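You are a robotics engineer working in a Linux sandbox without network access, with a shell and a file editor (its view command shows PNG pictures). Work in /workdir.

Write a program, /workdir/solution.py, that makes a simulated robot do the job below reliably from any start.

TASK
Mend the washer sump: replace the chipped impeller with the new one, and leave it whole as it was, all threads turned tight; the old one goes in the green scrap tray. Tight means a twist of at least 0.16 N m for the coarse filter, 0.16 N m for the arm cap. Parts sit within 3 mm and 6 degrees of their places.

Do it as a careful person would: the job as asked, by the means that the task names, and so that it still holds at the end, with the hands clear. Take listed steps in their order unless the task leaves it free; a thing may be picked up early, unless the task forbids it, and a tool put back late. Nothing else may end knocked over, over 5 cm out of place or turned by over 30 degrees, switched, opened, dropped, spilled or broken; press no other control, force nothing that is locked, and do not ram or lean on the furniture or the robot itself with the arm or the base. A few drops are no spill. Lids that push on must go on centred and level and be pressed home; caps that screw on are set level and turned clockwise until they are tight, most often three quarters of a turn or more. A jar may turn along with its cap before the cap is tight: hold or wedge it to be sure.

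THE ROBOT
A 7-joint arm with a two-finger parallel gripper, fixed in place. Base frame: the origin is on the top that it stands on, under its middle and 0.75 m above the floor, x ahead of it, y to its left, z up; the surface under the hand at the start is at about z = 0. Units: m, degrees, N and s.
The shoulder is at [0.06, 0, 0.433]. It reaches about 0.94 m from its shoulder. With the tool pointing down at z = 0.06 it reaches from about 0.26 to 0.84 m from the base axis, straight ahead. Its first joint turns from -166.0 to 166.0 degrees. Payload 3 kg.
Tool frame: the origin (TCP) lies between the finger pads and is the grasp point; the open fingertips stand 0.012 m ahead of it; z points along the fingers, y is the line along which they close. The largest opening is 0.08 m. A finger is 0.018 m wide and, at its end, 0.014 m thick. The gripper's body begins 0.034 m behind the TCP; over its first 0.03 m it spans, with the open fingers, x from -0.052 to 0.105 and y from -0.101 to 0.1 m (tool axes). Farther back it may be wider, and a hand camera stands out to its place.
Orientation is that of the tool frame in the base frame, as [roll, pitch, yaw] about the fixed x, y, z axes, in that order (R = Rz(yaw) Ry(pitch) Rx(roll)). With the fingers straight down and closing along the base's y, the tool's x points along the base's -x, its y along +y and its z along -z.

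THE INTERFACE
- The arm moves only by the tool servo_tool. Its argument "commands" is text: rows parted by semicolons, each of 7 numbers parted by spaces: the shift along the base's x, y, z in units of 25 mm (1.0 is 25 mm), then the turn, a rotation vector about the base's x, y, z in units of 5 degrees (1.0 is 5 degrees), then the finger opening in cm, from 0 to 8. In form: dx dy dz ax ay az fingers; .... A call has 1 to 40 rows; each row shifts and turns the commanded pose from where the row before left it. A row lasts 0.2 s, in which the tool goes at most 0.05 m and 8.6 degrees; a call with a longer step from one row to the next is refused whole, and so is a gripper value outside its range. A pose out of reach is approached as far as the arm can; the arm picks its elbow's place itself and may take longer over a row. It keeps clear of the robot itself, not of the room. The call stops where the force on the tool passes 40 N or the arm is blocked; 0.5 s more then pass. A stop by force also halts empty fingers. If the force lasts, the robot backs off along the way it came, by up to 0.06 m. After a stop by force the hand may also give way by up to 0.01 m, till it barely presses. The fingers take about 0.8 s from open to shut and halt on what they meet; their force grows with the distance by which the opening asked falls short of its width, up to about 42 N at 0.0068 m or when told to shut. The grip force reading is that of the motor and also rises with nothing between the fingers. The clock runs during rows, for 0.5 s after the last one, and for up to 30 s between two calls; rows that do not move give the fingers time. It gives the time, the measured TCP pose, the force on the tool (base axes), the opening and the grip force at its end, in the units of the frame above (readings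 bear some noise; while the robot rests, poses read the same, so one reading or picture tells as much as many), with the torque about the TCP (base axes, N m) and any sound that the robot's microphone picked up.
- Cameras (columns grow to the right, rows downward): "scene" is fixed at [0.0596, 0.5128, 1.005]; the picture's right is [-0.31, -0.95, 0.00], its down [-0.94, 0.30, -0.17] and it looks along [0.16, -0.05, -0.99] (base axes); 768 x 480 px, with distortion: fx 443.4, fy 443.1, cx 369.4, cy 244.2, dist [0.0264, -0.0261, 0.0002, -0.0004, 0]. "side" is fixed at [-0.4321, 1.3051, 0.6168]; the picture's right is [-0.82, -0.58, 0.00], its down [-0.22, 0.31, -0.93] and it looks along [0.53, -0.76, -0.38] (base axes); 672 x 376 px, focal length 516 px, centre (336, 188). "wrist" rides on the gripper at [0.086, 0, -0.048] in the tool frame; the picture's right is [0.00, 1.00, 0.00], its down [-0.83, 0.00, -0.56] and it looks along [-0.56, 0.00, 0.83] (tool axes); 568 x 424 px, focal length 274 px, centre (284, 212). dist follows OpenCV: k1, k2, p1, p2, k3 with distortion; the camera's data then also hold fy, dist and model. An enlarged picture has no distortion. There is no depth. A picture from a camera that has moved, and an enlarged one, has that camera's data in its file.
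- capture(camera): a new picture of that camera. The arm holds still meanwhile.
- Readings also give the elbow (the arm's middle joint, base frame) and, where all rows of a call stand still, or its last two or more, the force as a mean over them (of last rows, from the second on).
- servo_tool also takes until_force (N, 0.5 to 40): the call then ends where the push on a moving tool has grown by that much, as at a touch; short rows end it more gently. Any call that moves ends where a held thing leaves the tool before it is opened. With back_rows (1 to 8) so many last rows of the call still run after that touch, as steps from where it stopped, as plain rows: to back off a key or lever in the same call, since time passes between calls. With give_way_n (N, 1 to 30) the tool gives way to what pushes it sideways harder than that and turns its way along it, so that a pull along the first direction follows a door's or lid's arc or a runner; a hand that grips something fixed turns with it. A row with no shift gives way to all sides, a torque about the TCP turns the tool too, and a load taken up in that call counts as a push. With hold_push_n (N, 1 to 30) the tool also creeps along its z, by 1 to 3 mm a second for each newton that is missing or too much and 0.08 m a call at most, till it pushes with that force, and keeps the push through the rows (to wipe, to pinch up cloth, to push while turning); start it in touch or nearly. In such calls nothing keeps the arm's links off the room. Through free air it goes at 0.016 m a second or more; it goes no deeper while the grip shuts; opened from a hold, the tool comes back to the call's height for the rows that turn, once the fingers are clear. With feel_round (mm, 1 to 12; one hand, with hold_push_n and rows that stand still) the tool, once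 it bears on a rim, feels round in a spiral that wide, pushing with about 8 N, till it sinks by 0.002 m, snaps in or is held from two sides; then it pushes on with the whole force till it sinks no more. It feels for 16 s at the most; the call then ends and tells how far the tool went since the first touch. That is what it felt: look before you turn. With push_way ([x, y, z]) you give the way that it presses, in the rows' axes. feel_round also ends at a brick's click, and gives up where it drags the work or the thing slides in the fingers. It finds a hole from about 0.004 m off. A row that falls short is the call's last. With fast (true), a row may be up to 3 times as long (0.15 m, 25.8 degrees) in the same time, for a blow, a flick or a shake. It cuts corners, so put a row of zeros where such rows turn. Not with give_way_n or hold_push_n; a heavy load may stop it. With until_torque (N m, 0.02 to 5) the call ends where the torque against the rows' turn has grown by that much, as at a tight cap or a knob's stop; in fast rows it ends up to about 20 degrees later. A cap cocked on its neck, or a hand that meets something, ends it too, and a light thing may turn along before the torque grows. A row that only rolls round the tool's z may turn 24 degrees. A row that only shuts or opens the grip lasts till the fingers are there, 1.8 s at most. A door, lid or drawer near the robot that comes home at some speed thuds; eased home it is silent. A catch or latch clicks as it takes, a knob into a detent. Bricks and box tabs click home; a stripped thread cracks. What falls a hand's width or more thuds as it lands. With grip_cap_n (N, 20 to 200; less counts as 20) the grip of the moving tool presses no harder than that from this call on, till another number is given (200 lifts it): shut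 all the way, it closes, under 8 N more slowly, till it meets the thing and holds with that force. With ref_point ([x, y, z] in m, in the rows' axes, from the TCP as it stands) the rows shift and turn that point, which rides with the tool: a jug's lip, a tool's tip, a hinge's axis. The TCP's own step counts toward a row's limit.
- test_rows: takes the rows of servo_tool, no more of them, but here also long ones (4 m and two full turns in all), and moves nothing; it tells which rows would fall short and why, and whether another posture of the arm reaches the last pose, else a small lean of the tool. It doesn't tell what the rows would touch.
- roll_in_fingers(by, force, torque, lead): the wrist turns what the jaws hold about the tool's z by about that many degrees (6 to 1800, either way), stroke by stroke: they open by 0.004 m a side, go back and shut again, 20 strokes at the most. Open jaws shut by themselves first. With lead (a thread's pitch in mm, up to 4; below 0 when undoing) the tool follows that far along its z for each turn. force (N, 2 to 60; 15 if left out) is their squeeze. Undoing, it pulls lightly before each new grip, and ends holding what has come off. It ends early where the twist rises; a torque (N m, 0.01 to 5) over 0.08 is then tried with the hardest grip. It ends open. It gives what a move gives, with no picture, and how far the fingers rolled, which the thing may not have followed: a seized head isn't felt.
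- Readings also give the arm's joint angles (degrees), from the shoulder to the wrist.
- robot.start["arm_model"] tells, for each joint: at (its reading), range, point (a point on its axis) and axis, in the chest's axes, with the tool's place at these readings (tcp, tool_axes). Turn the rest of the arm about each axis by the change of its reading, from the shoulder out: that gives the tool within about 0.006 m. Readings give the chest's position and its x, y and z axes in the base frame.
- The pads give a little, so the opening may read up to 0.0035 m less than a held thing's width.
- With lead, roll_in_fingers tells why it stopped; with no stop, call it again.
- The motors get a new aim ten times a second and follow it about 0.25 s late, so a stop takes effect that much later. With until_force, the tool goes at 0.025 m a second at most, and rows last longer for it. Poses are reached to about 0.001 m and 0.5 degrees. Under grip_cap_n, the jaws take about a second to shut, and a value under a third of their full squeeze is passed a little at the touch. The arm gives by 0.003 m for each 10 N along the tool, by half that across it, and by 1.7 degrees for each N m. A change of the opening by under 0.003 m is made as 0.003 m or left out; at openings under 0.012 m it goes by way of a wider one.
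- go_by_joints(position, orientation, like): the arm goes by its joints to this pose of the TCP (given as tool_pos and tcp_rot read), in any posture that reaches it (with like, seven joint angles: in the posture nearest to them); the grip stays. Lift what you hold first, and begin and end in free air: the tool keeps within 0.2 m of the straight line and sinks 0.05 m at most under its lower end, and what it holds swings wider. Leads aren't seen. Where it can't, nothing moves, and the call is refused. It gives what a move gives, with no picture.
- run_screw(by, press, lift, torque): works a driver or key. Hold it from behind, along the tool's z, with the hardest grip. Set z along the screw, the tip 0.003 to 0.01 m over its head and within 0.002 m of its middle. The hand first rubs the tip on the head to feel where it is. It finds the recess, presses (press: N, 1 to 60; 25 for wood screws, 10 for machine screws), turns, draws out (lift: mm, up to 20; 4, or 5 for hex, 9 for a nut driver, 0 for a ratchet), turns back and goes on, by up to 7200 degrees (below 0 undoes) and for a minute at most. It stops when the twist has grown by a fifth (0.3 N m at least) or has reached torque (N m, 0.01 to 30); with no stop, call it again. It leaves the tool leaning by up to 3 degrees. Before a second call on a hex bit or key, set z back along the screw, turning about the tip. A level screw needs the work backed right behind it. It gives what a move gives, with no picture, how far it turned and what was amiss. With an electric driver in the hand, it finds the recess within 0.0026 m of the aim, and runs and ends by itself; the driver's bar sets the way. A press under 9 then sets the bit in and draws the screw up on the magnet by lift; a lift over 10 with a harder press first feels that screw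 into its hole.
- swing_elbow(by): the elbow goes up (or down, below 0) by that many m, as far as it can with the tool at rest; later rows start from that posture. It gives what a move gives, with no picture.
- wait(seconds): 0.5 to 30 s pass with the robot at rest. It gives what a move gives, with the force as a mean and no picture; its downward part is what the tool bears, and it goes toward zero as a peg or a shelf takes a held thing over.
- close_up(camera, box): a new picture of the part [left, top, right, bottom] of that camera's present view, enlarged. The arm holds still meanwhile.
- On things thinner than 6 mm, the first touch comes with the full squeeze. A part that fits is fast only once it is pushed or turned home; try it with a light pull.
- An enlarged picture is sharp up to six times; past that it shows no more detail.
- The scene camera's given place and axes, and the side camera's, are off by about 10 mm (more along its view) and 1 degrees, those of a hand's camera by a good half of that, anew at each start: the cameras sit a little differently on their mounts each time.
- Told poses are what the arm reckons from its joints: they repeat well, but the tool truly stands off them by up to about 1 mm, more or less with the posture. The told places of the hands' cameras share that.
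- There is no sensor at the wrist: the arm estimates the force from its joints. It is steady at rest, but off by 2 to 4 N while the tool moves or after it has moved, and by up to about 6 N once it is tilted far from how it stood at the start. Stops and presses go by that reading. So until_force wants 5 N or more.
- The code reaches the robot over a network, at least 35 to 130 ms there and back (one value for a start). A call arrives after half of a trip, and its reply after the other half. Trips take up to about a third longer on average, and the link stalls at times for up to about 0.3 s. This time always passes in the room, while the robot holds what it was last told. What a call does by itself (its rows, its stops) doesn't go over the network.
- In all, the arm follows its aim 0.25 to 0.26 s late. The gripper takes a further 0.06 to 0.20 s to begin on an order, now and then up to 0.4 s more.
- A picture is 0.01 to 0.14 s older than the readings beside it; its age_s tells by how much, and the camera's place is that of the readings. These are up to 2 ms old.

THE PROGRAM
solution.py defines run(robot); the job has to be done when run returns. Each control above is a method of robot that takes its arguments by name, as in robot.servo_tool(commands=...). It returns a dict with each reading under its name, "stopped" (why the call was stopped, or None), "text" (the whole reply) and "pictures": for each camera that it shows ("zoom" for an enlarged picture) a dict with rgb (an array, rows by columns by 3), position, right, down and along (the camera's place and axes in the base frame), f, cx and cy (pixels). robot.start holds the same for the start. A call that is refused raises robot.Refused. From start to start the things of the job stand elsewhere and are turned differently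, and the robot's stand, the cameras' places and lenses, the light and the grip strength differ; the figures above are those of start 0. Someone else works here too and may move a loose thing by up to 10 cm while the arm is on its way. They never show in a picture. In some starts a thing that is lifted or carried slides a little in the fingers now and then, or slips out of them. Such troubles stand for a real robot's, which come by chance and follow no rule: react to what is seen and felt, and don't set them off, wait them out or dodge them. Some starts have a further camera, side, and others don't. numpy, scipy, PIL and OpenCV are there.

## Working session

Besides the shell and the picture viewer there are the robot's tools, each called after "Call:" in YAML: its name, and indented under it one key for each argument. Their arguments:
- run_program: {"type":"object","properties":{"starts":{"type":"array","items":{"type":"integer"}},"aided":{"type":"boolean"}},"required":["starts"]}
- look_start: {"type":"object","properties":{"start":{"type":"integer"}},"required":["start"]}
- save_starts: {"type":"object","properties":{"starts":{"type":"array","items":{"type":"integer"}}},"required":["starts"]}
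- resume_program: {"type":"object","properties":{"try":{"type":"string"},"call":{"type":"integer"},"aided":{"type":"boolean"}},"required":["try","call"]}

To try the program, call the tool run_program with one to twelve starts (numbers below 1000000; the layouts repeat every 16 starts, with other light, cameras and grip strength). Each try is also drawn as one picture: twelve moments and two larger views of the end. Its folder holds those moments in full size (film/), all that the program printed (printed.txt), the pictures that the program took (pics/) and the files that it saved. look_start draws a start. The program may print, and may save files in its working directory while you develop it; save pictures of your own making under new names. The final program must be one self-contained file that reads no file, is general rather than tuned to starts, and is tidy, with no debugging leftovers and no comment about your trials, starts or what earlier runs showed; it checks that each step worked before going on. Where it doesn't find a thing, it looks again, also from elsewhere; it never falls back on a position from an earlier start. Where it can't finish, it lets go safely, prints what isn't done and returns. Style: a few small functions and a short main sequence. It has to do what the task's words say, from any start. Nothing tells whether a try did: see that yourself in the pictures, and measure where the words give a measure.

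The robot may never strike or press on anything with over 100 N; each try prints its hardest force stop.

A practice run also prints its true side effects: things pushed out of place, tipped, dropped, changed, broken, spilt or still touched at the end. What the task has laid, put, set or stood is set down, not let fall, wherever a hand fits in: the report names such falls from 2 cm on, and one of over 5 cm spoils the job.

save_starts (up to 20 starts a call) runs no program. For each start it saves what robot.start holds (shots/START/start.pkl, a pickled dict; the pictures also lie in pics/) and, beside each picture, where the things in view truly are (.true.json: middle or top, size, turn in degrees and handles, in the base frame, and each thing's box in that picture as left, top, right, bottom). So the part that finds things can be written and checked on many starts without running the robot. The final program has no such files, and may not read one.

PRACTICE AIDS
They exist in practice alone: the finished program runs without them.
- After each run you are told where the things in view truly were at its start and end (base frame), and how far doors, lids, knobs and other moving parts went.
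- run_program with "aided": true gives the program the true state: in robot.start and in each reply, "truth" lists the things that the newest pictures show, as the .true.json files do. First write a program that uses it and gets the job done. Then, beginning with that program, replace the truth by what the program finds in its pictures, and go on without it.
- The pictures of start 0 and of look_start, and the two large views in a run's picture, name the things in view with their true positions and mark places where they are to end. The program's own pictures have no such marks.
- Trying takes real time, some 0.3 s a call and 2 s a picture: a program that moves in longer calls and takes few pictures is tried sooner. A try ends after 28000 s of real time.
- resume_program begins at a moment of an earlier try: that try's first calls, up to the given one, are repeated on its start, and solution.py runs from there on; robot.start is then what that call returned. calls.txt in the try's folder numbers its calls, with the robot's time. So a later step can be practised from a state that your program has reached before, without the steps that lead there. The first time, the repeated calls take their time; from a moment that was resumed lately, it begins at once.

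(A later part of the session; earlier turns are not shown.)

```bash
cd /workdir/dev; cat p1_geom.py p2_things.py
```

```text
"""Replace the chipped impeller of a washer sump and build the sump up again.

The hand camera is calibrated on the dot grid of the sieve. Things are found by fitting
their outlines to its pictures. Poses are 4 x 4 matrices in the base frame, in metres.
"""
from contextlib import suppress
from dataclasses import dataclass, replace
from functools import cache, cached_property
from itertools import chain, product

import cv2
import numpy as np
from scipy.optimize import least_squares
from scipy.signal import correlate2d
from scipy.spatial import cKDTree
from scipy.spatial.transform import Rotation

MM = 0.001
UP = np.array([0.0, 0.0, 1.0])
inverse = np.linalg.inv


# ---------------------------------------------------------------- poses

def pose(place=(0, 0, 0), axes=np.eye(3)):
    result = np.eye(4)
    result[:3, :3], result[:3, 3] = axes, place
    return result


def shift(x=0.0, y=0.0, z=0.0):
    return pose((x, y, z))


def turn(axis, degrees):
    return pose(axes=Rotation.from_euler(axis, degrees, degrees=True).as_matrix())


def nudge(steps):
    """The pose, or stack of poses, for a shift and a rotation vector in degrees."""
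    steps = np.asarray(steps, float)
    result = np.tile(np.eye(4), steps.shape[:-1] + (1, 1))
    result[..., :3, :3] = Rotation.from_rotvec(steps[..., 3:], degrees=True).as_matrix()
    result[..., :3, 3] = steps[..., :3]
    return result


def carried(frame, points):
    """Points given in a frame, or in each of a stack of frames, in the outer frame."""
    return points @ frame[..., :3, :3].swapaxes(-1, -2) + frame[..., None, :3, 3]


def wrap(degrees, low=-180.0):
    return (degrees - low) % 360.0 + low


def heading(vector):
    return np.degrees(np.arctan2(vector[1], vector[0]))


def tilt(frame):
    return np.degrees(np.arccos(np.clip(frame[2, 2], -1, 1)))


def level(frame):
    """The pose with its tilt taken out."""
    return shift(*frame[:3, 3]) @ turn("z", heading(frame[:, 1]) - 90)


def apart(one, other):
    return np.linalg.norm(one[:3, 3] - other[:3, 3])


def unit(vectors):
    return vectors / (np.linalg.norm(vectors, axis=-1, keepdims=True) + 1e-12)


# ---------------------------------------------------------------- shapes

@dataclass
class Solid:
    """An upright prism, in mm: a rectangle of given half sides, grown by a radius."""
    radius: float
    low: float
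    high: float
    at: tuple = (0, 0)
    half: tuple = (0, 0)
    taper: float = 0.0      # it narrows by this much for each mm along its x
    yaw: float = 0.0
    hollow: bool = False    # it is cut out of the solids listed before it

    @cached_property
    def frame(self):
        return turn("z", self.yaw) @ shift(self.at[0] * MM, self.at[1] * MM)

    def distance(self, points):
        x, y, z = np.moveaxis(carried(inverse(self.frame), points) / MM, -1, 0)
        x, y = np.abs(x) - self.half[0], np.abs(y) + self.taper * np.abs(x) - self.half[1]
        side = np.hypot(x.clip(0), y.clip(0)) + np.maximum(x, y).clip(max=0) - self.radius
        return np.maximum(side, np.maximum(self.low - z, z - self.high)) * MM

    @cached_property
    def outline(self):
        """Evenly spaced points round its side at height zero, and the way on from each."""
        angle = np.radians(np.arange(0.5, 361))
        way = np.c_[np.cos(angle), np.sin(angle)]
        corners = self.radius * way + np.sign(way) * self.half
        run = np.r_[0, np.linalg.norm(np.diff(corners, axis=0), axis=1).cumsum()]
        marks = np.linspace(0, run[-1], int(np.clip(run[-1] / 2.5, 12, 160)), endpoint=False)
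        x, y = (np.interp(marks, run, column) for column in corners.T)
        points = carried(self.frame, np.c_[x, y - np.sign(y) * self.taper * np.abs(x), 0 * x] * MM)
        return points, unit(np.roll(points, -1, 0) - np.roll(points, 1, 0))

    @cached_property
    def skin(self):
        """Points on its two faces."""
        ring = self.outline[0]
        step = max(6 * MM, np.ptp(ring, axis=0).min() / 12)
        xs, ys = (np.arange(low, high, step) for low, high in zip(ring.min(0)[:2], ring.max(0)))
        face = np.array(list(product(xs, ys, [0.0])))
        face = np.vstack([ring, face[self.distance(face + self.low * MM * UP) < 0.01 * MM]])
        return np.vstack([face + self.low * MM * UP, face + self.high * MM * UP])

    def edges(self, eye):
        """Points and directions on its two rims, and on its flanks as seen from the eye."""
        ring, way = self.outline
        rims = [ring + self.low * MM * UP, ring + self.high * MM * UP]
        if self.hollow:
            return rims[int(eye[2] > self.low * MM)], way
        facing = (np.cross(way, UP) * (eye - ring)).sum(1)
        heights = np.arange(self.low + 1.5, self.high - 1, 2.5)[:, None] * MM * UP
        points, ways = rims, [way, way]
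        for i in np.nonzero(facing * np.roll(facing, 1) < 0)[0]:
            points.append(ring[i - (abs(facing[i - 1]) < abs(facing[i]))] + heights)
            ways.append(0 * heights + UP)
        return np.vstack(points), np.vstack(ways)


@dataclass(eq=False)
class Thing:
    name: str
    solids: list
    colour: tuple = None
    symmetry: int = 0       # how often in a turn it looks the same; 0 if it is round
    seen_from: tuple = (0.09, -90)      # height and swing of the tool for a close look
    frame: np.ndarray = None
    loose: bool = False     # it may have come to lie anyhow since it was last seen

    def at(self, frame):
        return replace(self, frame=frame)

    def distance(self, points):
        """How far points of the base frame lie outside it; negative inside."""
        local = carried(inverse(self.frame), points)
        result = np.full(points.shape[:-1], np.inf)
        for solid in self.solids:
            gap = solid.distance(local)
            result = np.maximum(result, -gap) if solid.hollow else np.minimum(result, gap)
        return result

    def skin(self):
        return carried(self.frame, np.vstack([s.skin for s in self.solids if not s.hollow]))

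    def middle(self):
        ends = [end for solid in self.solids for end in (solid.low, solid.high)]
        return self.frame @ shift(z=(min(ends) + max(ends)) / 2 * MM)


# ---------------------------------------------------------------- the things of the job

@dataclass(eq=False)
class Part(Thing):
    """Its origin is under its foot. In the sump's frame x runs to the post and y to the leaflet."""
    seat: tuple = None      # mm, in the sump's frame
    hold: tuple = None      # mm, the point that the fingers take
    width: float = 0.0      # mm between the fingers there
    swing: float = -90.0    # where the tool's x points when it is held,
    lean: float = 0.0       # and how far the tool leans
    entry: float = 0.0      # mm above its seat at which it first meets the sump
    thread: float = 0.0     # mm by which it screws down,
    pitch: float = 0.0      # and mm for each turn
    push: float = 0.0       # N with which it is pressed home, if it is a push fit
    rest: tuple = None      # mm, where it waits if there is room, in the sump's frame

    def grip(self):
        return shift(*np.multiply(self.hold, MM)) @ downward(self.swing, self.lean)


def downward(yaw, lean=0.0):
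    return turn("z", yaw) @ turn("x", 180) @ turn("y", lean)


def nearest_like(part, yaw):
    """The nearest turn about its axis after which a part looks as before."""
    return round(yaw * part.symmetry / 360) * 360 / part.symmetry if part.symmetry else yaw


def box(low, high, half, at=(0, 0), **more):
    return Solid(0.01, low, high, at, half, **more)


def bore(radius, low, high, at=(0, 0)):
    return Solid(radius, low, high, at, hollow=True)


POST, SOCKET, WELL = (76, 0), (4, -36), (-72, 0)
JETS = [bore(2, 12.5, 13.5, (side * (45 + 27 * i), side * 3 * (-1) ** i)) for i in range(4) for side in (1, -1)]
IMPELLER = [Solid(20, 0, 2.4), Solid(7.5, 2.4, 23.8)] + [box(2.4, 11.4, (19.5, 1.2), yaw=a) for a in (0, 60, 120)]
WHITE, BLACK = (190, 185, 178), (18, 18, 20)


def kit():
    """The parts in the order in which they come off, then the new impeller."""
    return [
        Part("arm cap", [Solid(15.6, 0.2, 11.7), Solid(15.6, 11.7, 17), bore(9.5, 0.2, 11)], (160, 35, 33),
             seat=(*POST, 116), hold=(0, 0, 14), width=32, entry=12, thread=8, pitch=3, rest=(-340, -270)),
        Part("spray arm", [Solid(23.9, 0.5, 16.7), Solid(8, 1.5, 13.5, half=(138.5, 8.5), taper=0.04),
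                           bore(9.6, 0.5, 16.7)] + JETS, (120, 120, 123), symmetry=2, seen_from=(0.13, 0),
             seat=(*POST, 98), hold=(0, 0, 15), width=48, swing=0, entry=30, rest=(-200, -370)),
        Part("bearing ring", [Solid(19, 0.3, 26), bore(10.2, 0.3, 26)], WHITE,
             seat=(*POST, 72), hold=(0, 0, 23), width=38, entry=56, rest=(-270, -270)),
        Part("coarse filter", [Solid(25.5, 57.8, 70.3), Solid(20.2, 2.2, 57.8), bore(16.7, 5, 70.3)], BLACK,
             seat=(*SOCKET, 24), hold=(0, 0, 72), width=52, entry=58, thread=4, pitch=4, rest=(-190, -270)),
        Part("fine filter", [Solid(29, 48.6, 56.8), Solid(24.2, 1.5, 48.6), bore(20.9, 3, 56.8)], (35, 55, 105),
             seat=(*SOCKET, 24), hold=(0, 0, 61), width=58, entry=48, rest=(-90, -270)),
        Part("flat sieve", [box(0, 4, (118.7, 79)), bore(24.5, 0, 4, SOCKET), bore(14.5, 0, 4, POST),
                            Solid(2, 4, 23.5, (0, 25), (27.5, 5))], symmetry=1, seen_from=(0.16, 0),
             seat=(0, 0, 68), hold=(0, 25, 21), width=14, swing=0, lean=8, entry=60, rest=(310, 90)),
        Part("pump cover", [Solid(29.45, 0.3, 23), Solid(10, 23, 37.5), bore(26.3, 0.3, 20)], (185, 148, 50),
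             seat=(*WELL, 27), hold=(0, 0, 37), width=20, entry=8, push=32, rest=(-50, -150)),
        Part("chipped impeller", IMPELLER, (85, 52, 22), symmetry=6,
             seat=(*WELL, 21), hold=(0, 0, 25.5), width=15, entry=17, rest=(-250, -130)),
        Part("new impeller", IMPELLER, WHITE, symmetry=6,
             seat=(*WELL, 21), hold=(0, 0, 25.5), width=15, entry=17, rest=(-200, -130))]


SUMP = Thing("sump", [
    Solid(12, 12, 75, half=(112.6, 72.3)), Solid(8, 20, 75, half=(112.8, 72.7), hollow=True),
    box(64, 68.2, (111.5, 5), (0, 75)), box(64, 68.2, (111.5, 5), (0, -75)),
    Solid(25.9, 20, 33.2, WELL), bore(22.3, 20, 33.2, WELL), Solid(3, 20, 37, WELL),
    Solid(28.6, 20, 30.5, SOCKET), bore(24.9, 20, 30.5, SOCKET),
    Solid(13.9, 20, 70.3, POST), Solid(9.15, 70.3, 126.4, POST)], symmetry=1)
TRAY = Thing("scrap tray", [Solid(12, 0, 22, half=(43, 33)), Solid(9, 4, 22, half=(43, 33), hollow=True)],
             (35, 100, 38), symmetry=2, seen_from=(0.14, -90))
BOARD = Thing("board", [box(0, 12, (380, 260), (0, 70))])
LEAFLET = Thing("leaflet", [box(12, 56 + 44 * i, (210, 97 - 11 * i), (0, 227 + 11 * i)) for i in range(6)])
STAND = Thing("robot's stand", [box(0, 100, (185, 200), (-15, 0))], frame=np.eye(4))
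GRIPPER = [box(-115, -34, (23, 101)), box(-90, -45, (13, 30), (-42, 0)), box(-95, -51, (18, 20), (88, 0)),
           Solid(55, -160, -110), Solid(125, -260, -160)]


def hand(opening, frame=np.eye(4)):
    """The fingers, so many mm apart, and behind them the gripper's body, its camera and the wrist."""
    fingers = [box(low, high, (9, reach), (0, side * (opening / 2 + start + reach)))
               for side in (1, -1) for low, high, start, reach in ((-12, 12, 0, 7), (-34, -12, 3, 12))]
    return Thing("hand", fingers + GRIPPER, frame=frame)


@cache
def hand_skin(opening):
    return hand(opening).skin()
```

```bash
cd /workdir/dev; cat p3_sight.py p3b_find.py
```

```text
# ---------------------------------------------------------------- pictures

TRIALS = np.vstack([np.zeros(6), np.random.default_rng(0).uniform(-1, 1, (700, 6))])


def blur(layers, size):
    return cv2.GaussianBlur(layers.astype("f4"), (0, 0), size)


def read(layers, pixels):
    """The values of a picture's layers at rows of pixels, also between whole ones."""
    return cv2.remap(layers, pixels.astype("f4"), None, cv2.INTER_LINEAR)


def peaks(layer, span):
    """Rows and columns of the local maxima, the highest first."""
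    rows, columns = np.nonzero((layer == cv2.dilate(layer, np.ones((span, span))))[1:-1, 1:-1])
    order = np.argsort(-layer[rows + 1, columns + 1])
    return rows[order] + 1, columns[order] + 1


@dataclass
class Picture:
    rgb: np.ndarray
    camera: np.ndarray      # its pose: x to the right, y down, z along the view
    lens: np.ndarray        # its camera matrix

    @classmethod
    def of(cls, data):
        axes = Rotation.from_matrix(np.c_[data["right"], data["down"], data["along"]]).as_matrix()
        lens = np.array([[data["f"], 0, data["cx"] - 0.5], [0, data["f"], data["cy"] - 0.5], [0, 0, 1]])
        return cls(np.asarray(data["rgb"]), pose(data["position"], axes), lens)

    def project(self, points):
        local = carried(inverse(self.camera), points)
        return self.lens[0, 0] * local[..., :2] / local[..., 2:].clip(0.01) + self.lens[:2, 2]

    def shows(self, pixels):
        return ((pixels > 2) & (pixels < np.array(self.rgb.shape[1::-1]) - 3)).all(-1)

    def likeness(self, colour):
        """How near each pixel is to a colour, from 0 to 1; brightness counts far less than hue."""
        rgb = blur(self.rgb, 1.5)
        light = (rgb.sum(2, keepdims=True) + 15) / (sum(colour) + 15)
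        hue = np.log(rgb + 15) - np.log(light * np.float32(colour) + 15)
        return np.exp(-np.square(hue / 0.35).sum(2) - np.square(np.log(light[..., 0]) / 1.2))

    @cached_property
    def slopes(self):
        """Gradients of the light along x and y, each as a share of the brightness nearby."""
        light = blur((self.rgb / 255 + 0.06) ** 2.2, 0.9)
        level = blur(light.max(2), 6)[..., None]
        return [cv2.Sobel(light, -1, *way, scale=0.07) / level for way in ((1, 0), (0, 1))]

    @cached_property
    def grain(self):
        """The direction of the edges, as a vector at twice its angle, from blurred to sharp."""
        gx, gy = self.slopes
        vectors = np.dstack([(gx * gx - gy * gy).sum(2), (2 * gx * gy).sum(2)])
        vectors /= (gx * gx + gy * gy).sum(2, keepdims=True) + 0.035 ** 2
        return [blur(vectors, size) - 0.8 * blur(vectors, 3 + 2 * size) for size in (3, 1.5, 0.7)]


# ---------------------------------------------------------------- fitting outlines

@dataclass
class Fit:
    thing: Thing
    quality: float = 0.0            # how well the picture bears out its edges, from 0 to 1
    pixels: np.ndarray = None       # where those edges lie


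def in_sight(picture, points, things):
    """Which points are in the picture and not behind any of the things."""
    clear = picture.shows(picture.project(points))
    toward = picture.camera[:3, 3] - points + 1e-9
    for thing in things:
        skin = thing.skin()
        walls = (np.array([skin.min(0), skin.max(0)])[:, None] - points) / toward
        first, last = walls.min(0).max(1).clip(min=0.004), walls.max(0).min(1).clip(max=0.8)
        near = np.nonzero(clear & (first < last))[0]
        if len(near):
            shares = first[near, None] + (last - first)[near, None] * np.linspace(0, 1, 40) ** 1.5
            rays = points[near, None] + toward[near, None] * shares[..., None]
            clear[near] = (thing.distance(rays) > -0.15 * MM).all(1)
    return clear


def seen_edges(picture, thing, others):
    """The edge points of a thing that the picture should show, and their normals in it."""
    eye = (inverse(thing.frame) @ picture.camera)[:3, 3]
    points, ways = map(np.vstack, zip(*(solid.edges(eye) for solid in thing.solids)))
    points, ways = carried(thing.frame, points), ways @ thing.frame[:3, :3].T
    keep = np.abs(thing.distance(points)) < 0.3 * MM
    keep[keep] = in_sight(picture, points[keep], [thing] + others)
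    points, ways, pixels = points[keep], ways[keep], picture.project(points[keep])
    keep = np.sort(np.unique(pixels // 2 @ (1, 1000), return_index=True)[1])
    along = unit(picture.project(points + ways * MM) - pixels)
    return points[keep], along[keep, ::-1] * [1, -1]


def nearest_edges(picture, pixels, normals, reach):
    """How far beside these pixels the picture's own edges lie, and how clear they are."""
    steps = np.arange(-reach - 0.5, reach + 0.6, 0.5)
    gx, gy = (read(layer, pixels[:, None] + normals[:, None] * steps[:, None]) for layer in picture.slopes)
    nx, ny = normals.T[:, :, None, None]
    across = np.linalg.norm(gx * nx + gy * ny, axis=2) - 0.5 * np.linalg.norm(gx * ny - gy * nx, axis=2)
    left, mid, right = across[:, :-2], across[:, 1:-1], across[:, 2:]
    merit = (mid >= left) * (mid > right) * np.sqrt(mid.clip(0)) / (1 + (steps[1:-1] / reach) ** 2)
    at = np.arange(len(pixels)), merit.argmax(1)
    bend = np.maximum(2 * mid[at] - left[at] - right[at], 1e-6)
    offset = steps[1:-1][at[1]] + (0.25 * (right[at] - left[at]) / bend).clip(-0.5, 0.5)
    strength = mid[at] * (merit[at] > 0)
    return offset, strength / (strength + 0.03)


def moved(about, steps):
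    """Small motions, each a shift in mm and a turn in degrees, along and about a frame's axes."""
    return about @ nudge(steps * np.array([MM, MM, MM, 1, 1, 1])) @ inverse(about)


def support(grain, pixels, normals):
    """How well the picture's edges at rows of pixels run as the normals say; zero by chance.
    The direction that is borne out least counts as much as all of them together."""
    nx, ny = normals.T
    agreement = (read(grain, pixels) * np.c_[nx * nx - ny * ny, 2 * nx * ny]).sum(2)
    shares = (normals @ np.array([(1, 0.7, 0, -0.7), (0, 0.7, 1, 0.7)])) ** 6 + 0.01
    return (agreement.mean(1) + (agreement @ shares / shares.sum(0)).min(1)) / 2


def slide_onto(picture, thing, others, spread, about):
    """The best of many poses within the spread."""
    points, normals = seen_edges(picture, thing, others)
    if len(points) < 20:
        return Fit(thing)
    every = len(points) // 100 + 1
    best = np.zeros(6)
    for share, grain in zip((1, 0.4, 0.15), picture.grain):
        steps = best + share * TRIALS * spread
        scores = support(grain, picture.project(carried(moved(about, steps), points[::every])), normals[::every])
        best = steps[scores.argmax()]
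    change = moved(about, best)
    return Fit(thing.at(change @ thing.frame), scores.max(), picture.project(carried(change, points)))


def pull_onto(picture, thing, others, spread, about):
    """Least squares on the edges."""
    start, total = thing.frame, np.zeros(6)
    for reach in (4, 3, 2, 2, 2):
        points, normals = seen_edges(picture, thing, others)
        if len(points) < 20:
            return Fit(thing)
        pixels = picture.project(points)
        offset, clear = nearest_edges(picture, pixels, normals, reach)
        slope = ((picture.project(carried(moved(about, 0.1 * np.eye(6)), points)) - pixels) * normals).sum(2).T / 0.1
        step, prior = np.zeros(6), np.diag(1 / np.square(np.maximum(spread, 1e-3)))
        for _ in range(4):
            weight = clear ** 2 / (1 + ((offset - slope @ step) / (0.3 * reach)) ** 2)
            step = np.linalg.solve(slope.T * weight @ slope + prior, slope.T * weight @ offset - prior @ total)
        total += step
        thing = thing.at(moved(about, total) @ start)
    return Fit(thing, support(picture.grain[-1], pixels[None], normals)[0], pixels)


def fit(picture, thing, others, spread, about=None):
    """The thing's pose near its supposed one; the spread is in mm along and degrees about the given axes."""
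    about = shift(*thing.middle()[:3, 3]) if about is None else about
    starts = thing, slide_onto(picture, thing, others, np.array(spread), about).thing
    return max((pull_onto(picture, start, others, np.array(spread), about) for start in starts),
               key=lambda found: found.quality)


# ---------------------------------------------------------------- the sieve's dots

DOTS = np.stack(np.meshgrid(np.arange(45) * 5 - 112, np.arange(30) * 5 - 72.5, [4], indexing="ij"), -1)[:, :, 0]
DOTTED = ((np.linalg.norm(DOTS[..., :2] - SOCKET, axis=2) > 28.9)
          & (np.linalg.norm(DOTS[..., :2] - POST, axis=2) > 18.7)
          & (np.abs(DOTS[..., :2] - (0, 25)) > (28, 6)).any(2))
MARGIN = box(0, 4, (116, 76.5)).outline[0][None, :, :2]      # a line on the bare metal round the dots


@dataclass
class SieveView:
    picture: Picture
    pixels: np.ndarray
    places: np.ndarray      # of those dots on the sieve

    @cached_property
    def frame(self):
        _, turned, place = cv2.solvePnP(self.places, self.pixels, self.picture.lens, None)
        return self.picture.camera @ pose(place.ravel(), cv2.Rodrigues(turned)[0])

    def overhang(self):
        """How much the brightness changes across the supposed margin."""
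        mapping = cv2.findHomography(self.places[:, :2], self.pixels)[0]
        lines = np.vstack([cv2.perspectiveTransform(MARGIN * share, mapping) for share in (0.83, 0.87, 0.915, 1)])
        change = np.ptp(np.log(read(self.picture.rgb, lines) + 20.0), axis=0).max(1)
        return np.mean(change.clip(0, 1) * self.picture.shows(lines[-1]))


def dark_dots(rgb, size):
    """The middles of small dark spots, and how dark they are."""
    grey = np.sqrt(rgb.mean(2) + 20)
    dark = blur(grey, 2.5 * size) - blur(grey, size)
    y, x = peaks(dark, 3)
    near = np.array([[dark[y + j, x + i] for i in (-1, 0, 1)] for j in (-1, 0, 1)])
    gx, gy = (near[1, 2] - near[1, 0]) / 2, (near[2, 1] - near[0, 1]) / 2
    xx, yy = near[1, 2] + near[1, 0] - 2 * near[1, 1], near[2, 1] + near[0, 1] - 2 * near[1, 1]
    xy = (near[2, 2] + near[0, 0] - near[2, 0] - near[0, 2]) / 4
    roundness = xx * yy - xy * xy
    keep = (near[1, 1] > 0.06) & (roundness > 0.1 * (xx + yy) ** 2)
    offsets = np.c_[yy * gx - xy * gy, xx * gy - xy * gx][keep] / roundness[keep, None]
    return np.c_[x, y][keep] - offsets, near[1, 1, keep]


def grow_lattice(picture, dots, darkness, seed, first, second):
    """The dots on the lattice with these steps at the seed, and their cells; none unless it is square."""
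    mapping = inverse(np.vstack([np.c_[first, second, seed], [0, 0, 1]]))
    for reach in (1, 2, 4, 8, 14, 25, 44, 44):
        cells = cv2.perspectiveTransform(dots[None], mapping)[0]
        keep = (np.abs(cells - cells.round()) < 0.15).all(1) & (np.abs(cells) < reach + 0.5).all(1)
        if keep.sum() < 8:
            return [], []
        mapping = cv2.findHomography(dots[keep], cells[keep].round(), cv2.RANSAC, 0.12)[0]
        if mapping is None:
            return [], []
    keep &= darkness > 0.18 * np.median(darkness[keep])
    cells = cells[keep].round().astype(int) + 45
    company = cKDTree(cells).query_ball_point(cells, 1.5, return_length=True) > 4
    square = np.linalg.cond(inverse(mapping @ picture.lens)[:, :2]) < 1.15
    return (dots[keep][company], cells[company]) if square else ([], [])


def lattices(picture, size):
    """Lattices grown from the dots whose neighbours lie most evenly round them."""
    dots, darkness = dark_dots(picture.rgb, size)
    if len(dots) < 100:
        return
    steps = dots[cKDTree(dots).query(dots, 9)[1][:, 1:]] - dots[:, None]
    uneven = np.linalg.norm(steps[:, :, None] + steps[:, None], axis=3).min(2).mean(1)
    for i in np.argsort(uneven / np.linalg.norm(steps[:, 0], axis=1))[:12]:
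        sines = unit(steps[i]) @ (unit(steps[i, 0])[::-1] * [1, -1])
        for second in steps[i, sines > 0.6][:2]:
            yield grow_lattice(picture, dots, darkness, dots[i], steps[i, 0], second)


def sieve_view(picture):
    """The dots of the sieve in a picture and their places on it, or None."""
    pixels, cells = max(chain(lattices(picture, 1.0), lattices(picture, 1.7)), key=lambda found: len(found[0]),
                        default=([], []))
    if len(pixels) < 150:
        return None
    choices = []
    for _ in range(4):
        cells, found = np.c_[90 - cells[:, 1], cells[:, 0]], np.zeros((91, 91))
        found[tuple(cells.T)] = 1
        counts = correlate2d(found, DOTTED, "valid")
        choices += [(counts[tuple(corner)], cells - corner) for corner in np.argwhere(counts > counts.max() - 12)]
    views = []
    for count, cells in sorted(choices, key=lambda choice: -choice[0])[:40]:
        keep = ((cells >= 0) & (cells < DOTTED.shape)).all(1)
        views.append((count, SieveView(picture, pixels[keep], DOTS[tuple(cells[keep].T)] * MM)))
    return max(views, key=lambda choice: choice[0] - 150 * choice[1].overhang())[1]


def calibrate(views):
    """The camera's true pose in its told frame, the sieve's pose, and the worst view's misfit in pixels."""
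    def misfits(x):
        return [replace(view.picture, camera=view.picture.camera @ nudge(x[:6]))
                .project(carried(views[0].frame @ nudge(x[6:]), view.places)) - view.pixels for view in views]

    x = least_squares(lambda x: np.vstack(misfits(x)).ravel(), np.zeros(12), x_scale="jac").x
    return nudge(x[:6]), views[0].frame @ nudge(x[6:]), max(np.median(np.hypot(*gap.T)) for gap in misfits(x))
```

```bash
cd /workdir/dev; cat p4_room.py p3c_search.py p5_arm.py
```

```text
# ---------------------------------------------------------------- room to move

CELL = 2 * MM
SPAN = np.arange(-450, 450) * CELL


def cells(points):
    return np.rint((points[..., :2] - SPAN[0]) / CELL).astype("i4").clip(0, len(SPAN) - 1)


class Relief:
    """The height of the things over each cell of the table."""

    def __init__(self, things, table):
        heights = np.full((len(SPAN), len(SPAN)), table, "f4")
        for thing in things:
            layer = np.full_like(heights, table)
            shapes = [(carried(thing.frame, solid.skin), solid.hollow) for solid in thing.solids]
            if isinstance(thing, Part):
                shapes = sorted((shape for shape in shapes if not shape[1]), key=lambda shape: shape[0][:, 2].max())
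            for points, hollow in shapes:
                cv2.fillConvexPoly(layer, cv2.convexHull(cells(points)), (min if hollow else max)(points[:, 2]))
            heights = np.maximum(heights, layer)
        self.maps = {0: heights}

    def under(self, points, margin=0):
        """The greatest height within so many mm of each point."""
        if margin not in self.maps:
            disc = cv2.getStructuringElement(cv2.MORPH_ELLIPSE, (margin + 1, margin + 1))
            self.maps[margin] = cv2.dilate(self.maps[0], disc)
        x, y = np.moveaxis(cells(points), -1, 0)
        return self.maps[margin][y, x]

    def lack(self, points, margin=0):
        """How far a set of points would have to rise to lie above all of that."""
        return (self.under(points, margin) - points[..., 2]).max(-1)


def holds(part):
    """Ways to hold a part, each a cost, the tool's pose in its frame and the width between the fingers.
    Those from its top come first; a round part may also be taken from the side."""
    is_round = part.symmetry in (0, 6)
    spins = [turn("z", spin) for spin in range(0, 360, 15 if is_round else 360 // part.symmetry)]
    grips = [(abs(lean), part.grip() @ turn("y", lean), part.width) for lean in (0, -10, 10, -20, 20)]
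    for solid in part.solids:
        if is_round and not solid.hollow and solid.radius > 5:
            inset = min(6, (solid.high - solid.low) / 2)
            heights = {solid.low + inset, solid.high - inset}
            grips += [(30 + abs(lean) + 2 * back, shift(z=z * MM) @ downward(0, lean) @ shift(z=-back * MM),
                       2 * solid.radius) for z, lean, back in product(heights, range(-180, 180, 10), (0, 4, 8))]
    return [(cost, spin @ grip, width) for cost, grip, width in grips for spin in spins]


# ---------------------------------------------------------------- searching

GOOD_FIT = 0.19


def colour_spots(picture, thing, others, relief, count):
    """Places above the relief at which the picture shows a small shape of a thing's colour, the best first."""
    size = max(solid.radius + min(solid.half) for solid in thing.solids) * MM / (2 * CELL)
    places = np.stack(np.meshgrid(SPAN[::2], SPAN[::2], [0.0]), -1)[:, :, 0]
    places[..., 2] = relief.under(places) + thing.at(np.eye(4)).middle()[2, 3]
    pixels = picture.project(places)
    shown = cv2.erode(picture.shows(pixels).astype("u1"), np.ones((5, 5)))
    like = read(picture.likeness(thing.colour), pixels)
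    tones = blur(read(np.log(blur(picture.rgb, 1.5) + 15), pixels), 0.7)
    gx, gy = (np.tanh(cv2.Sobel(tones, -1, *way)) * (shown * like)[..., None] for way in ((1, 0), (0, 1)))
    xx, xy, yy = (blur(products.sum(2), 0.7 * size) for products in (gx * gx, gx * gy, gy * gy))
    edges = np.sqrt((xx + yy - np.hypot(xx - yy, 2 * xy)).clip(0))
    patch = blur(like * shown, 0.6 * size) - 0.7 * blur(like * shown, 2 * size)
    spots = places[peaks(edges * (patch.clip(0) + 0.05), 9)][:40]
    return spots[in_sight(picture, spots, others)][:count]


def attitudes(thing):
    """Ways in which a thing may lie, each with the spread of poses that it stands for."""
    if thing.symmetry == 2:
        return [(turn("z", yaw) @ turn("y", slope), (50, 25, 5 + abs(slope), 3, 3 + abs(slope) / 2, 8))
                for yaw in range(0, 180, 15) for slope in (0, -20, 20)]
    spins, spread = (0, 30) if thing.symmetry else (0,), (16, 16, 16, 15, 15, 15 * (thing.symmetry > 0))
    rings = zip(range(0, 181, 30), (1, 6, 10, 12, 10, 6, 1))
    return [(turn("z", 360 * i / count) @ turn("y", slope) @ turn("z", spin), spread)
            for slope, count in rings for i in range(count) for spin in spins]


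def laid_at(picture, thing, attitude, spot, relief):
    """The thing so turned, on the ground and on the line of sight through the spot."""
    thing = thing.at(attitude)
    middle, ray = thing.middle()[:3, 3], spot - picture.camera[:3, 3]
    height = relief.under(spot) + middle[2] - thing.skin()[:, 2].min()
    return thing.at(shift(*spot + ray * (height - spot[2]) / ray[2] - middle) @ attitude)


def search(picture, thing, others, relief, likely=()):
    """The pose at which a thing fits best, anywhere in the picture and in any attitude; or None."""
    like = picture.likeness(thing.colour)

    def merit(found, floor=0.08):
        """Many edges that are borne out, the right colour within them, and a rest on something."""
        if found.quality <= floor:
            return 0
        colour = read(like, (0.85 * found.pixels + 0.15 * found.pixels.mean(0))[None]).mean()
        gap = max(-relief.lack(found.thing.skin(), 6), 0)
        return ((found.quality - floor) * len(found.pixels) * min(colour, 0.5) / (1 + (gap / 0.015) ** 2)
                * (1 - tilt(found.thing.frame) / 2000))

    def refined(guess):
        return fit(picture, guess, others, (8, 6, 6, 7, 7, 8 * (thing.symmetry > 0)), guess.middle())

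    guesses = [(laid_at(picture, thing, attitude, spot, relief), spread)
               for spot in colour_spots(picture, thing, others, relief, 6) for attitude, spread in attitudes(thing)]
    slid = sorted((slide_onto(picture, guess, others, np.array(spread), guess.middle()) for guess, spread in guesses),
                  key=lambda found: -merit(found, 0.03))
    fits = [refined(guess) for guess in [thing.at(frame) for frame in likely] + [found.thing for found in slid[:12]]]
    best = max(fits, key=merit, default=Fit(thing))
    if not merit(best):
        return None
    middle = best.thing.middle()
    changes = np.eye(4), turn("x", 180), turn("x", 180) @ turn("z", 30), inverse(middle) @ level(middle)
    fits += [refined(thing.at(middle @ change @ inverse(middle) @ best.thing.frame)) for change in changes]
    best = max(fits, key=merit)
    return best.thing.frame if best.quality > GOOD_FIT else None


# ---------------------------------------------------------------- the arm

SHOULDER_HEIGHT = 0.433
ALOFT = 0.38    # at this height the tool is clear of everything, however it swings
STROKE = 150    # degrees; longer strokes on a thread bring the wrist near its limit and the elbow out of line


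class Trouble(Exception):
    """A step did not work."""


def opening_for(width):
    """The mm between the open fingers for a thing of this width."""
    return min(width + 18, 80)


def above(frame, mm):
    return shift(z=mm * MM) @ frame


def raised(frame, height):
    return shift(z=max(height - frame[2, 3], 0)) @ frame


def strides(poses):
    """The shifts in mm and the rotation vectors in degrees from each pose to the next."""
    poses = np.array(poses)
    turns = Rotation.from_matrix(poses[1:, :3, :3] @ poses[:-1, :3, :3].swapaxes(1, 2))
    return np.diff(poses[:, :3, 3], axis=0) / MM, turns.as_rotvec(degrees=True)


def efforts(poses, step):
    """How many rows each move from one pose to the next is worth, at so many mm for a row."""
    shifts, turns = strides(poses)
    return np.maximum(np.linalg.norm(shifts * (1, 1, 1.5), axis=1) / step, np.linalg.norm(turns, axis=1) / 7.5)


class Arm:
    """Moves the tool on from where it was last measured. A part in the fingers rides along."""

    def __init__(self, robot):
        self.robot = robot
        self.shoulder = np.array(robot.start["arm_model"]["point"][0]) * (1, 1, 0)
        self.correction = np.eye(4)     # the hand camera's true pose in its told frame
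        self.opening = 80               # mm
        self.load = None                # the part in the fingers,
        self.in_hand = None             # and its pose in the tool's frame
        self.shunned = []               # poses that did not work
        self.note(robot.start)

    def ask(self, control, **arguments):
        try:
            return getattr(self.robot, control)(**arguments)
        except self.robot.Refused as refusal:
            raise Trouble(f"the robot refused: {refusal}") from refusal

    def note(self, reply):
        self.tool = pose(reply["tool_pos"], Rotation.from_euler("xyz", reply["tcp_rot"], degrees=True).as_matrix())
        self.joints, self.stop = reply["joint angles"], reply["stopped"] or ""
        self.width, self.weight = reply["gripper_width"] / MM, -reply["ft_force"][2]
        if self.load:
            self.load.frame = self.tool @ self.in_hand
            if self.width < 4 or "left the tool" in self.stop:
                part, self.load, part.loose = self.load, None, True
                raise Trouble(f"the {part.name} slipped out of the fingers")

    def hand(self):
        return hand(self.width, self.tool)

    def skin(self, opening):
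        """Points on the hand and its load, in the tool's frame."""
        return np.vstack([hand_skin(opening)] + ([self.load.at(self.in_hand).skin()] if self.load else []))

    def roll(self, frame):
        """About what the last joint reads at a pose."""
        wrist = carried(frame, -0.2 * UP)[0] - self.shoulder
        return wrap(heading(wrist) - heading(frame[:, 1]) + 90, -225)

    def reaches(self, frame):
        flange = carried(frame, -0.207 * UP)[0] - self.shoulder
        wrist = flange - 0.088 * unit(np.cross(frame[:3, 2], np.cross(flange * (1, 1, 0), frame[:3, 2])))
        return (0.255 < np.linalg.norm(wrist - SHOULDER_HEIGHT * UP) < 0.69 and -190 < self.roll(frame) < 105
                and all(efforts([frame, other], 5)[0] > 1.9 for other in self.shunned))

    def rows(self, poses):
        shifts, turns = strides([self.tool, *poses])
        return [" ".join(f"{x:.4f}" for x in (*row, self.opening / 10)) for row in np.c_[shifts / 25, turns / 5]]

    def can_follow(self, poses):
        rows = self.rows(poses[::-1][::len(poses) // 40 + 1][::-1])
        return "would fall short" not in self.ask("test_rows", commands=";".join(rows))

    def follow(self, poses, **options):
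        rows = self.rows(poses)
        for first in range(0, len(rows), 40):
            self.note(self.ask("servo_tool", commands=";".join(rows[first:first + 40]), **options))
            if self.stop:
                break
        if not options and (self.stop or apart(self.tool, poses[-1]) > 6 * MM):
            raise Trouble(f"the arm did not arrive ({self.stop or 'out of reach'})")

    def route(self, goal, shares, spin=0.0):
        """Poses on the way round the shoulder to a goal, with so much of the turn made about the vertical."""
        here, there = self.tool[:3, 3] - self.shoulder, goal[:3, 3] - self.shoulder
        swing = wrap(heading(there) - heading(here))
        there = turn("z", -swing)[:3, :3] @ there
        rest = Rotation.from_matrix((inverse(turn("z", spin) @ self.tool) @ goal)[:3, :3]).as_rotvec(degrees=True)
        return np.array([pose(self.shoulder + turn("z", share * swing)[:3, :3] @ (here + share * (there - here)),
                              (turn("z", share * spin) @ self.tool @ nudge([0, 0, 0, *share * rest]))[:3, :3])
                         for share in shares])

    def go(self, goal, step=30, **options):
        count = int(efforts([self.tool, goal], step)[0]) + 1
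        self.follow(self.route(goal, np.linspace(0, 1, count + 1)[1:]), **options)

    def jump(self, goal):
        """Go by the joints, to the plainest posture for a pose."""
        like = [float(heading(goal[:3, 3] - self.shoulder)), 10, 0, 150, 0, 20, float(self.roll(goal))]
        angles = Rotation.from_matrix(goal[:3, :3]).as_euler("xyz", degrees=True).tolist()
        self.note(self.ask("go_by_joints", position=goal[:3, 3].tolist(), orientation=angles, like=like))
        if self.stop:
            raise Trouble(f"the arm did not arrive ({self.stop})")

    def path(self, goal, relief, opening):
        """Poses that lead to a goal, or as near above it as there is room, over what is on the way."""
        swing = wrap(heading(goal[:3, 3] - self.shoulder) - heading(self.tool[:3, 3] - self.shoulder))
        spin = swing + wrap(self.roll(self.tool), self.joints[6] - 180) - self.roll(goal)
        shares = np.linspace(0, 1, 90)
        poses = self.route(goal, shares, spin)
        clear = poses[:, 2, 3] + relief.lack(carried(poses, self.skin(opening)), 20) + 15 * MM
        clear = clear if self.load else clear.clip(min=0.1)
        run = shares * (np.hypot(*(goal - self.tool)[:2, 3]) + np.radians(abs(spin)) * 0.05)
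        poses[:, 2, 3] = np.maximum(poses[:, 2, 3], (clear - 1.5 * np.abs(run - run[:, None])).max(1))
        effort = np.r_[0, efforts(poses, 32).cumsum()]
        marks = np.interp(np.linspace(0, effort[-1], int(effort[-1]) + 2), effort, shares)
        path = self.route(goal, marks, spin)
        path[:, 2, 3] = np.interp(marks, shares, poses[:, 2, 3])
        return path

    def travel(self, goal, relief, opening=None):
        """Follow the path to a goal; where the arm can't, go by the joints high above the bench."""
        path = self.path(goal, relief, opening or self.width)
        if not self.can_follow([*path, goal]):
            self.shunned.append(goal)
            self.go(raised(self.tool, ALOFT))
            self.jump(raised(goal, ALOFT))
            path = self.path(goal, relief, opening or self.width)
            if not self.can_follow([*path, goal]):
                raise Trouble("a pose is out of reach")
            self.shunned.pop()
        if apart(path[0], self.tool) > 2 * MM:
            self.go(path[0])
        self.opening = opening or self.opening
        self.follow([*path[1:], path[-1], path[-1]])

    def rise(self, height):
        """Go straight up to a height, or as far as the arm can."""
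        with suppress(Trouble):
            self.go(raised(self.tool, height))

    def lower(self, goal, force, beyond=0):
        """Go down to a pose, and so many mm beyond, or till it touches. Gives the mm by which it stays above."""
        drop = (self.tool[2, 3] - goal[2, 3]) / MM
        heights = [*np.arange(drop, 8, -4), *np.arange(min(drop, 8), -beyond, -2), -beyond]
        self.follow([above(goal, height) for height in heights], until_force=force)
        return (self.tool[2, 3] - goal[2, 3]) / MM

    def press(self, force):
        self.follow([above(self.tool, -depth) for depth in range(1, 21)], until_force=force)

    def pull(self, mm):
        """Try to rise by so many mm. Gives the mm that the tool rose and the N that it bears more than before."""
        start, weight = self.tool, self.weight
        self.follow([above(start, min(mm, height)) for height in (5, 10, 10, 10)], until_force=25)
        return (self.tool - start)[2, 3] / MM, self.weight - weight

    def fingers(self, opening):
        self.opening = opening
        self.follow([self.tool] * 2)

    def release(self):
        self.load = None
        self.fingers(opening_for(self.width))

    def wind(self, roll):
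        """Turn the upright tool on the spot, till the last joint reads about this much."""
        by = self.roll(self.tool) - roll
        yaws = heading(self.tool[:, 0]) + np.linspace(0, by, int(abs(by) / 7.5) + 2)[1:]
        self.follow([shift(*self.tool[:3, 3]) @ downward(yaw) for yaw in yaws])

    def screw(self, part, degrees, **options):
        """Roll a part on its thread by up to about so many degrees. Gives how far the fingers rolled."""
        way, rolled = np.sign(degrees), 0
        self.fingers(opening_for(part.width))
        for _ in range(int(abs(degrees) / STROKE) + 1):
            self.wind(-30 - way * STROKE / 2)
            reply = self.ask("roll_in_fingers", by=way * STROKE, lead=way * part.pitch, force=25, **options)
            self.note(reply)
            rolled += reply["fingers rolled"]
            if self.stop:
                break
        return rolled

    def straighten(self):
        """Bring the elbow back over the line from the shoulder to the hand, if it has wandered."""
        if abs(self.joints[2]) > 35:
            with suppress(Trouble):
                self.jump(self.tool)

    def look(self, camera="wrist"):
        picture = Picture.of(self.ask("capture", camera=camera)["pictures"][camera])
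        return replace(picture, camera=picture.camera @ self.correction) if camera == "wrist" else picture

    def close_up(self, camera, corner, size):
        """An enlarged part of a camera's view; its upper left corner and its size are shares of the whole."""
        whole = np.shape(self.robot.start["pictures"][camera]["rgb"])[1::-1]
        box = (np.array([corner, np.add(corner, size)]) * whole).astype(int)
        return Picture.of(self.ask("close_up", camera=camera, box=box.ravel().tolist())["pictures"]["zoom"])
```

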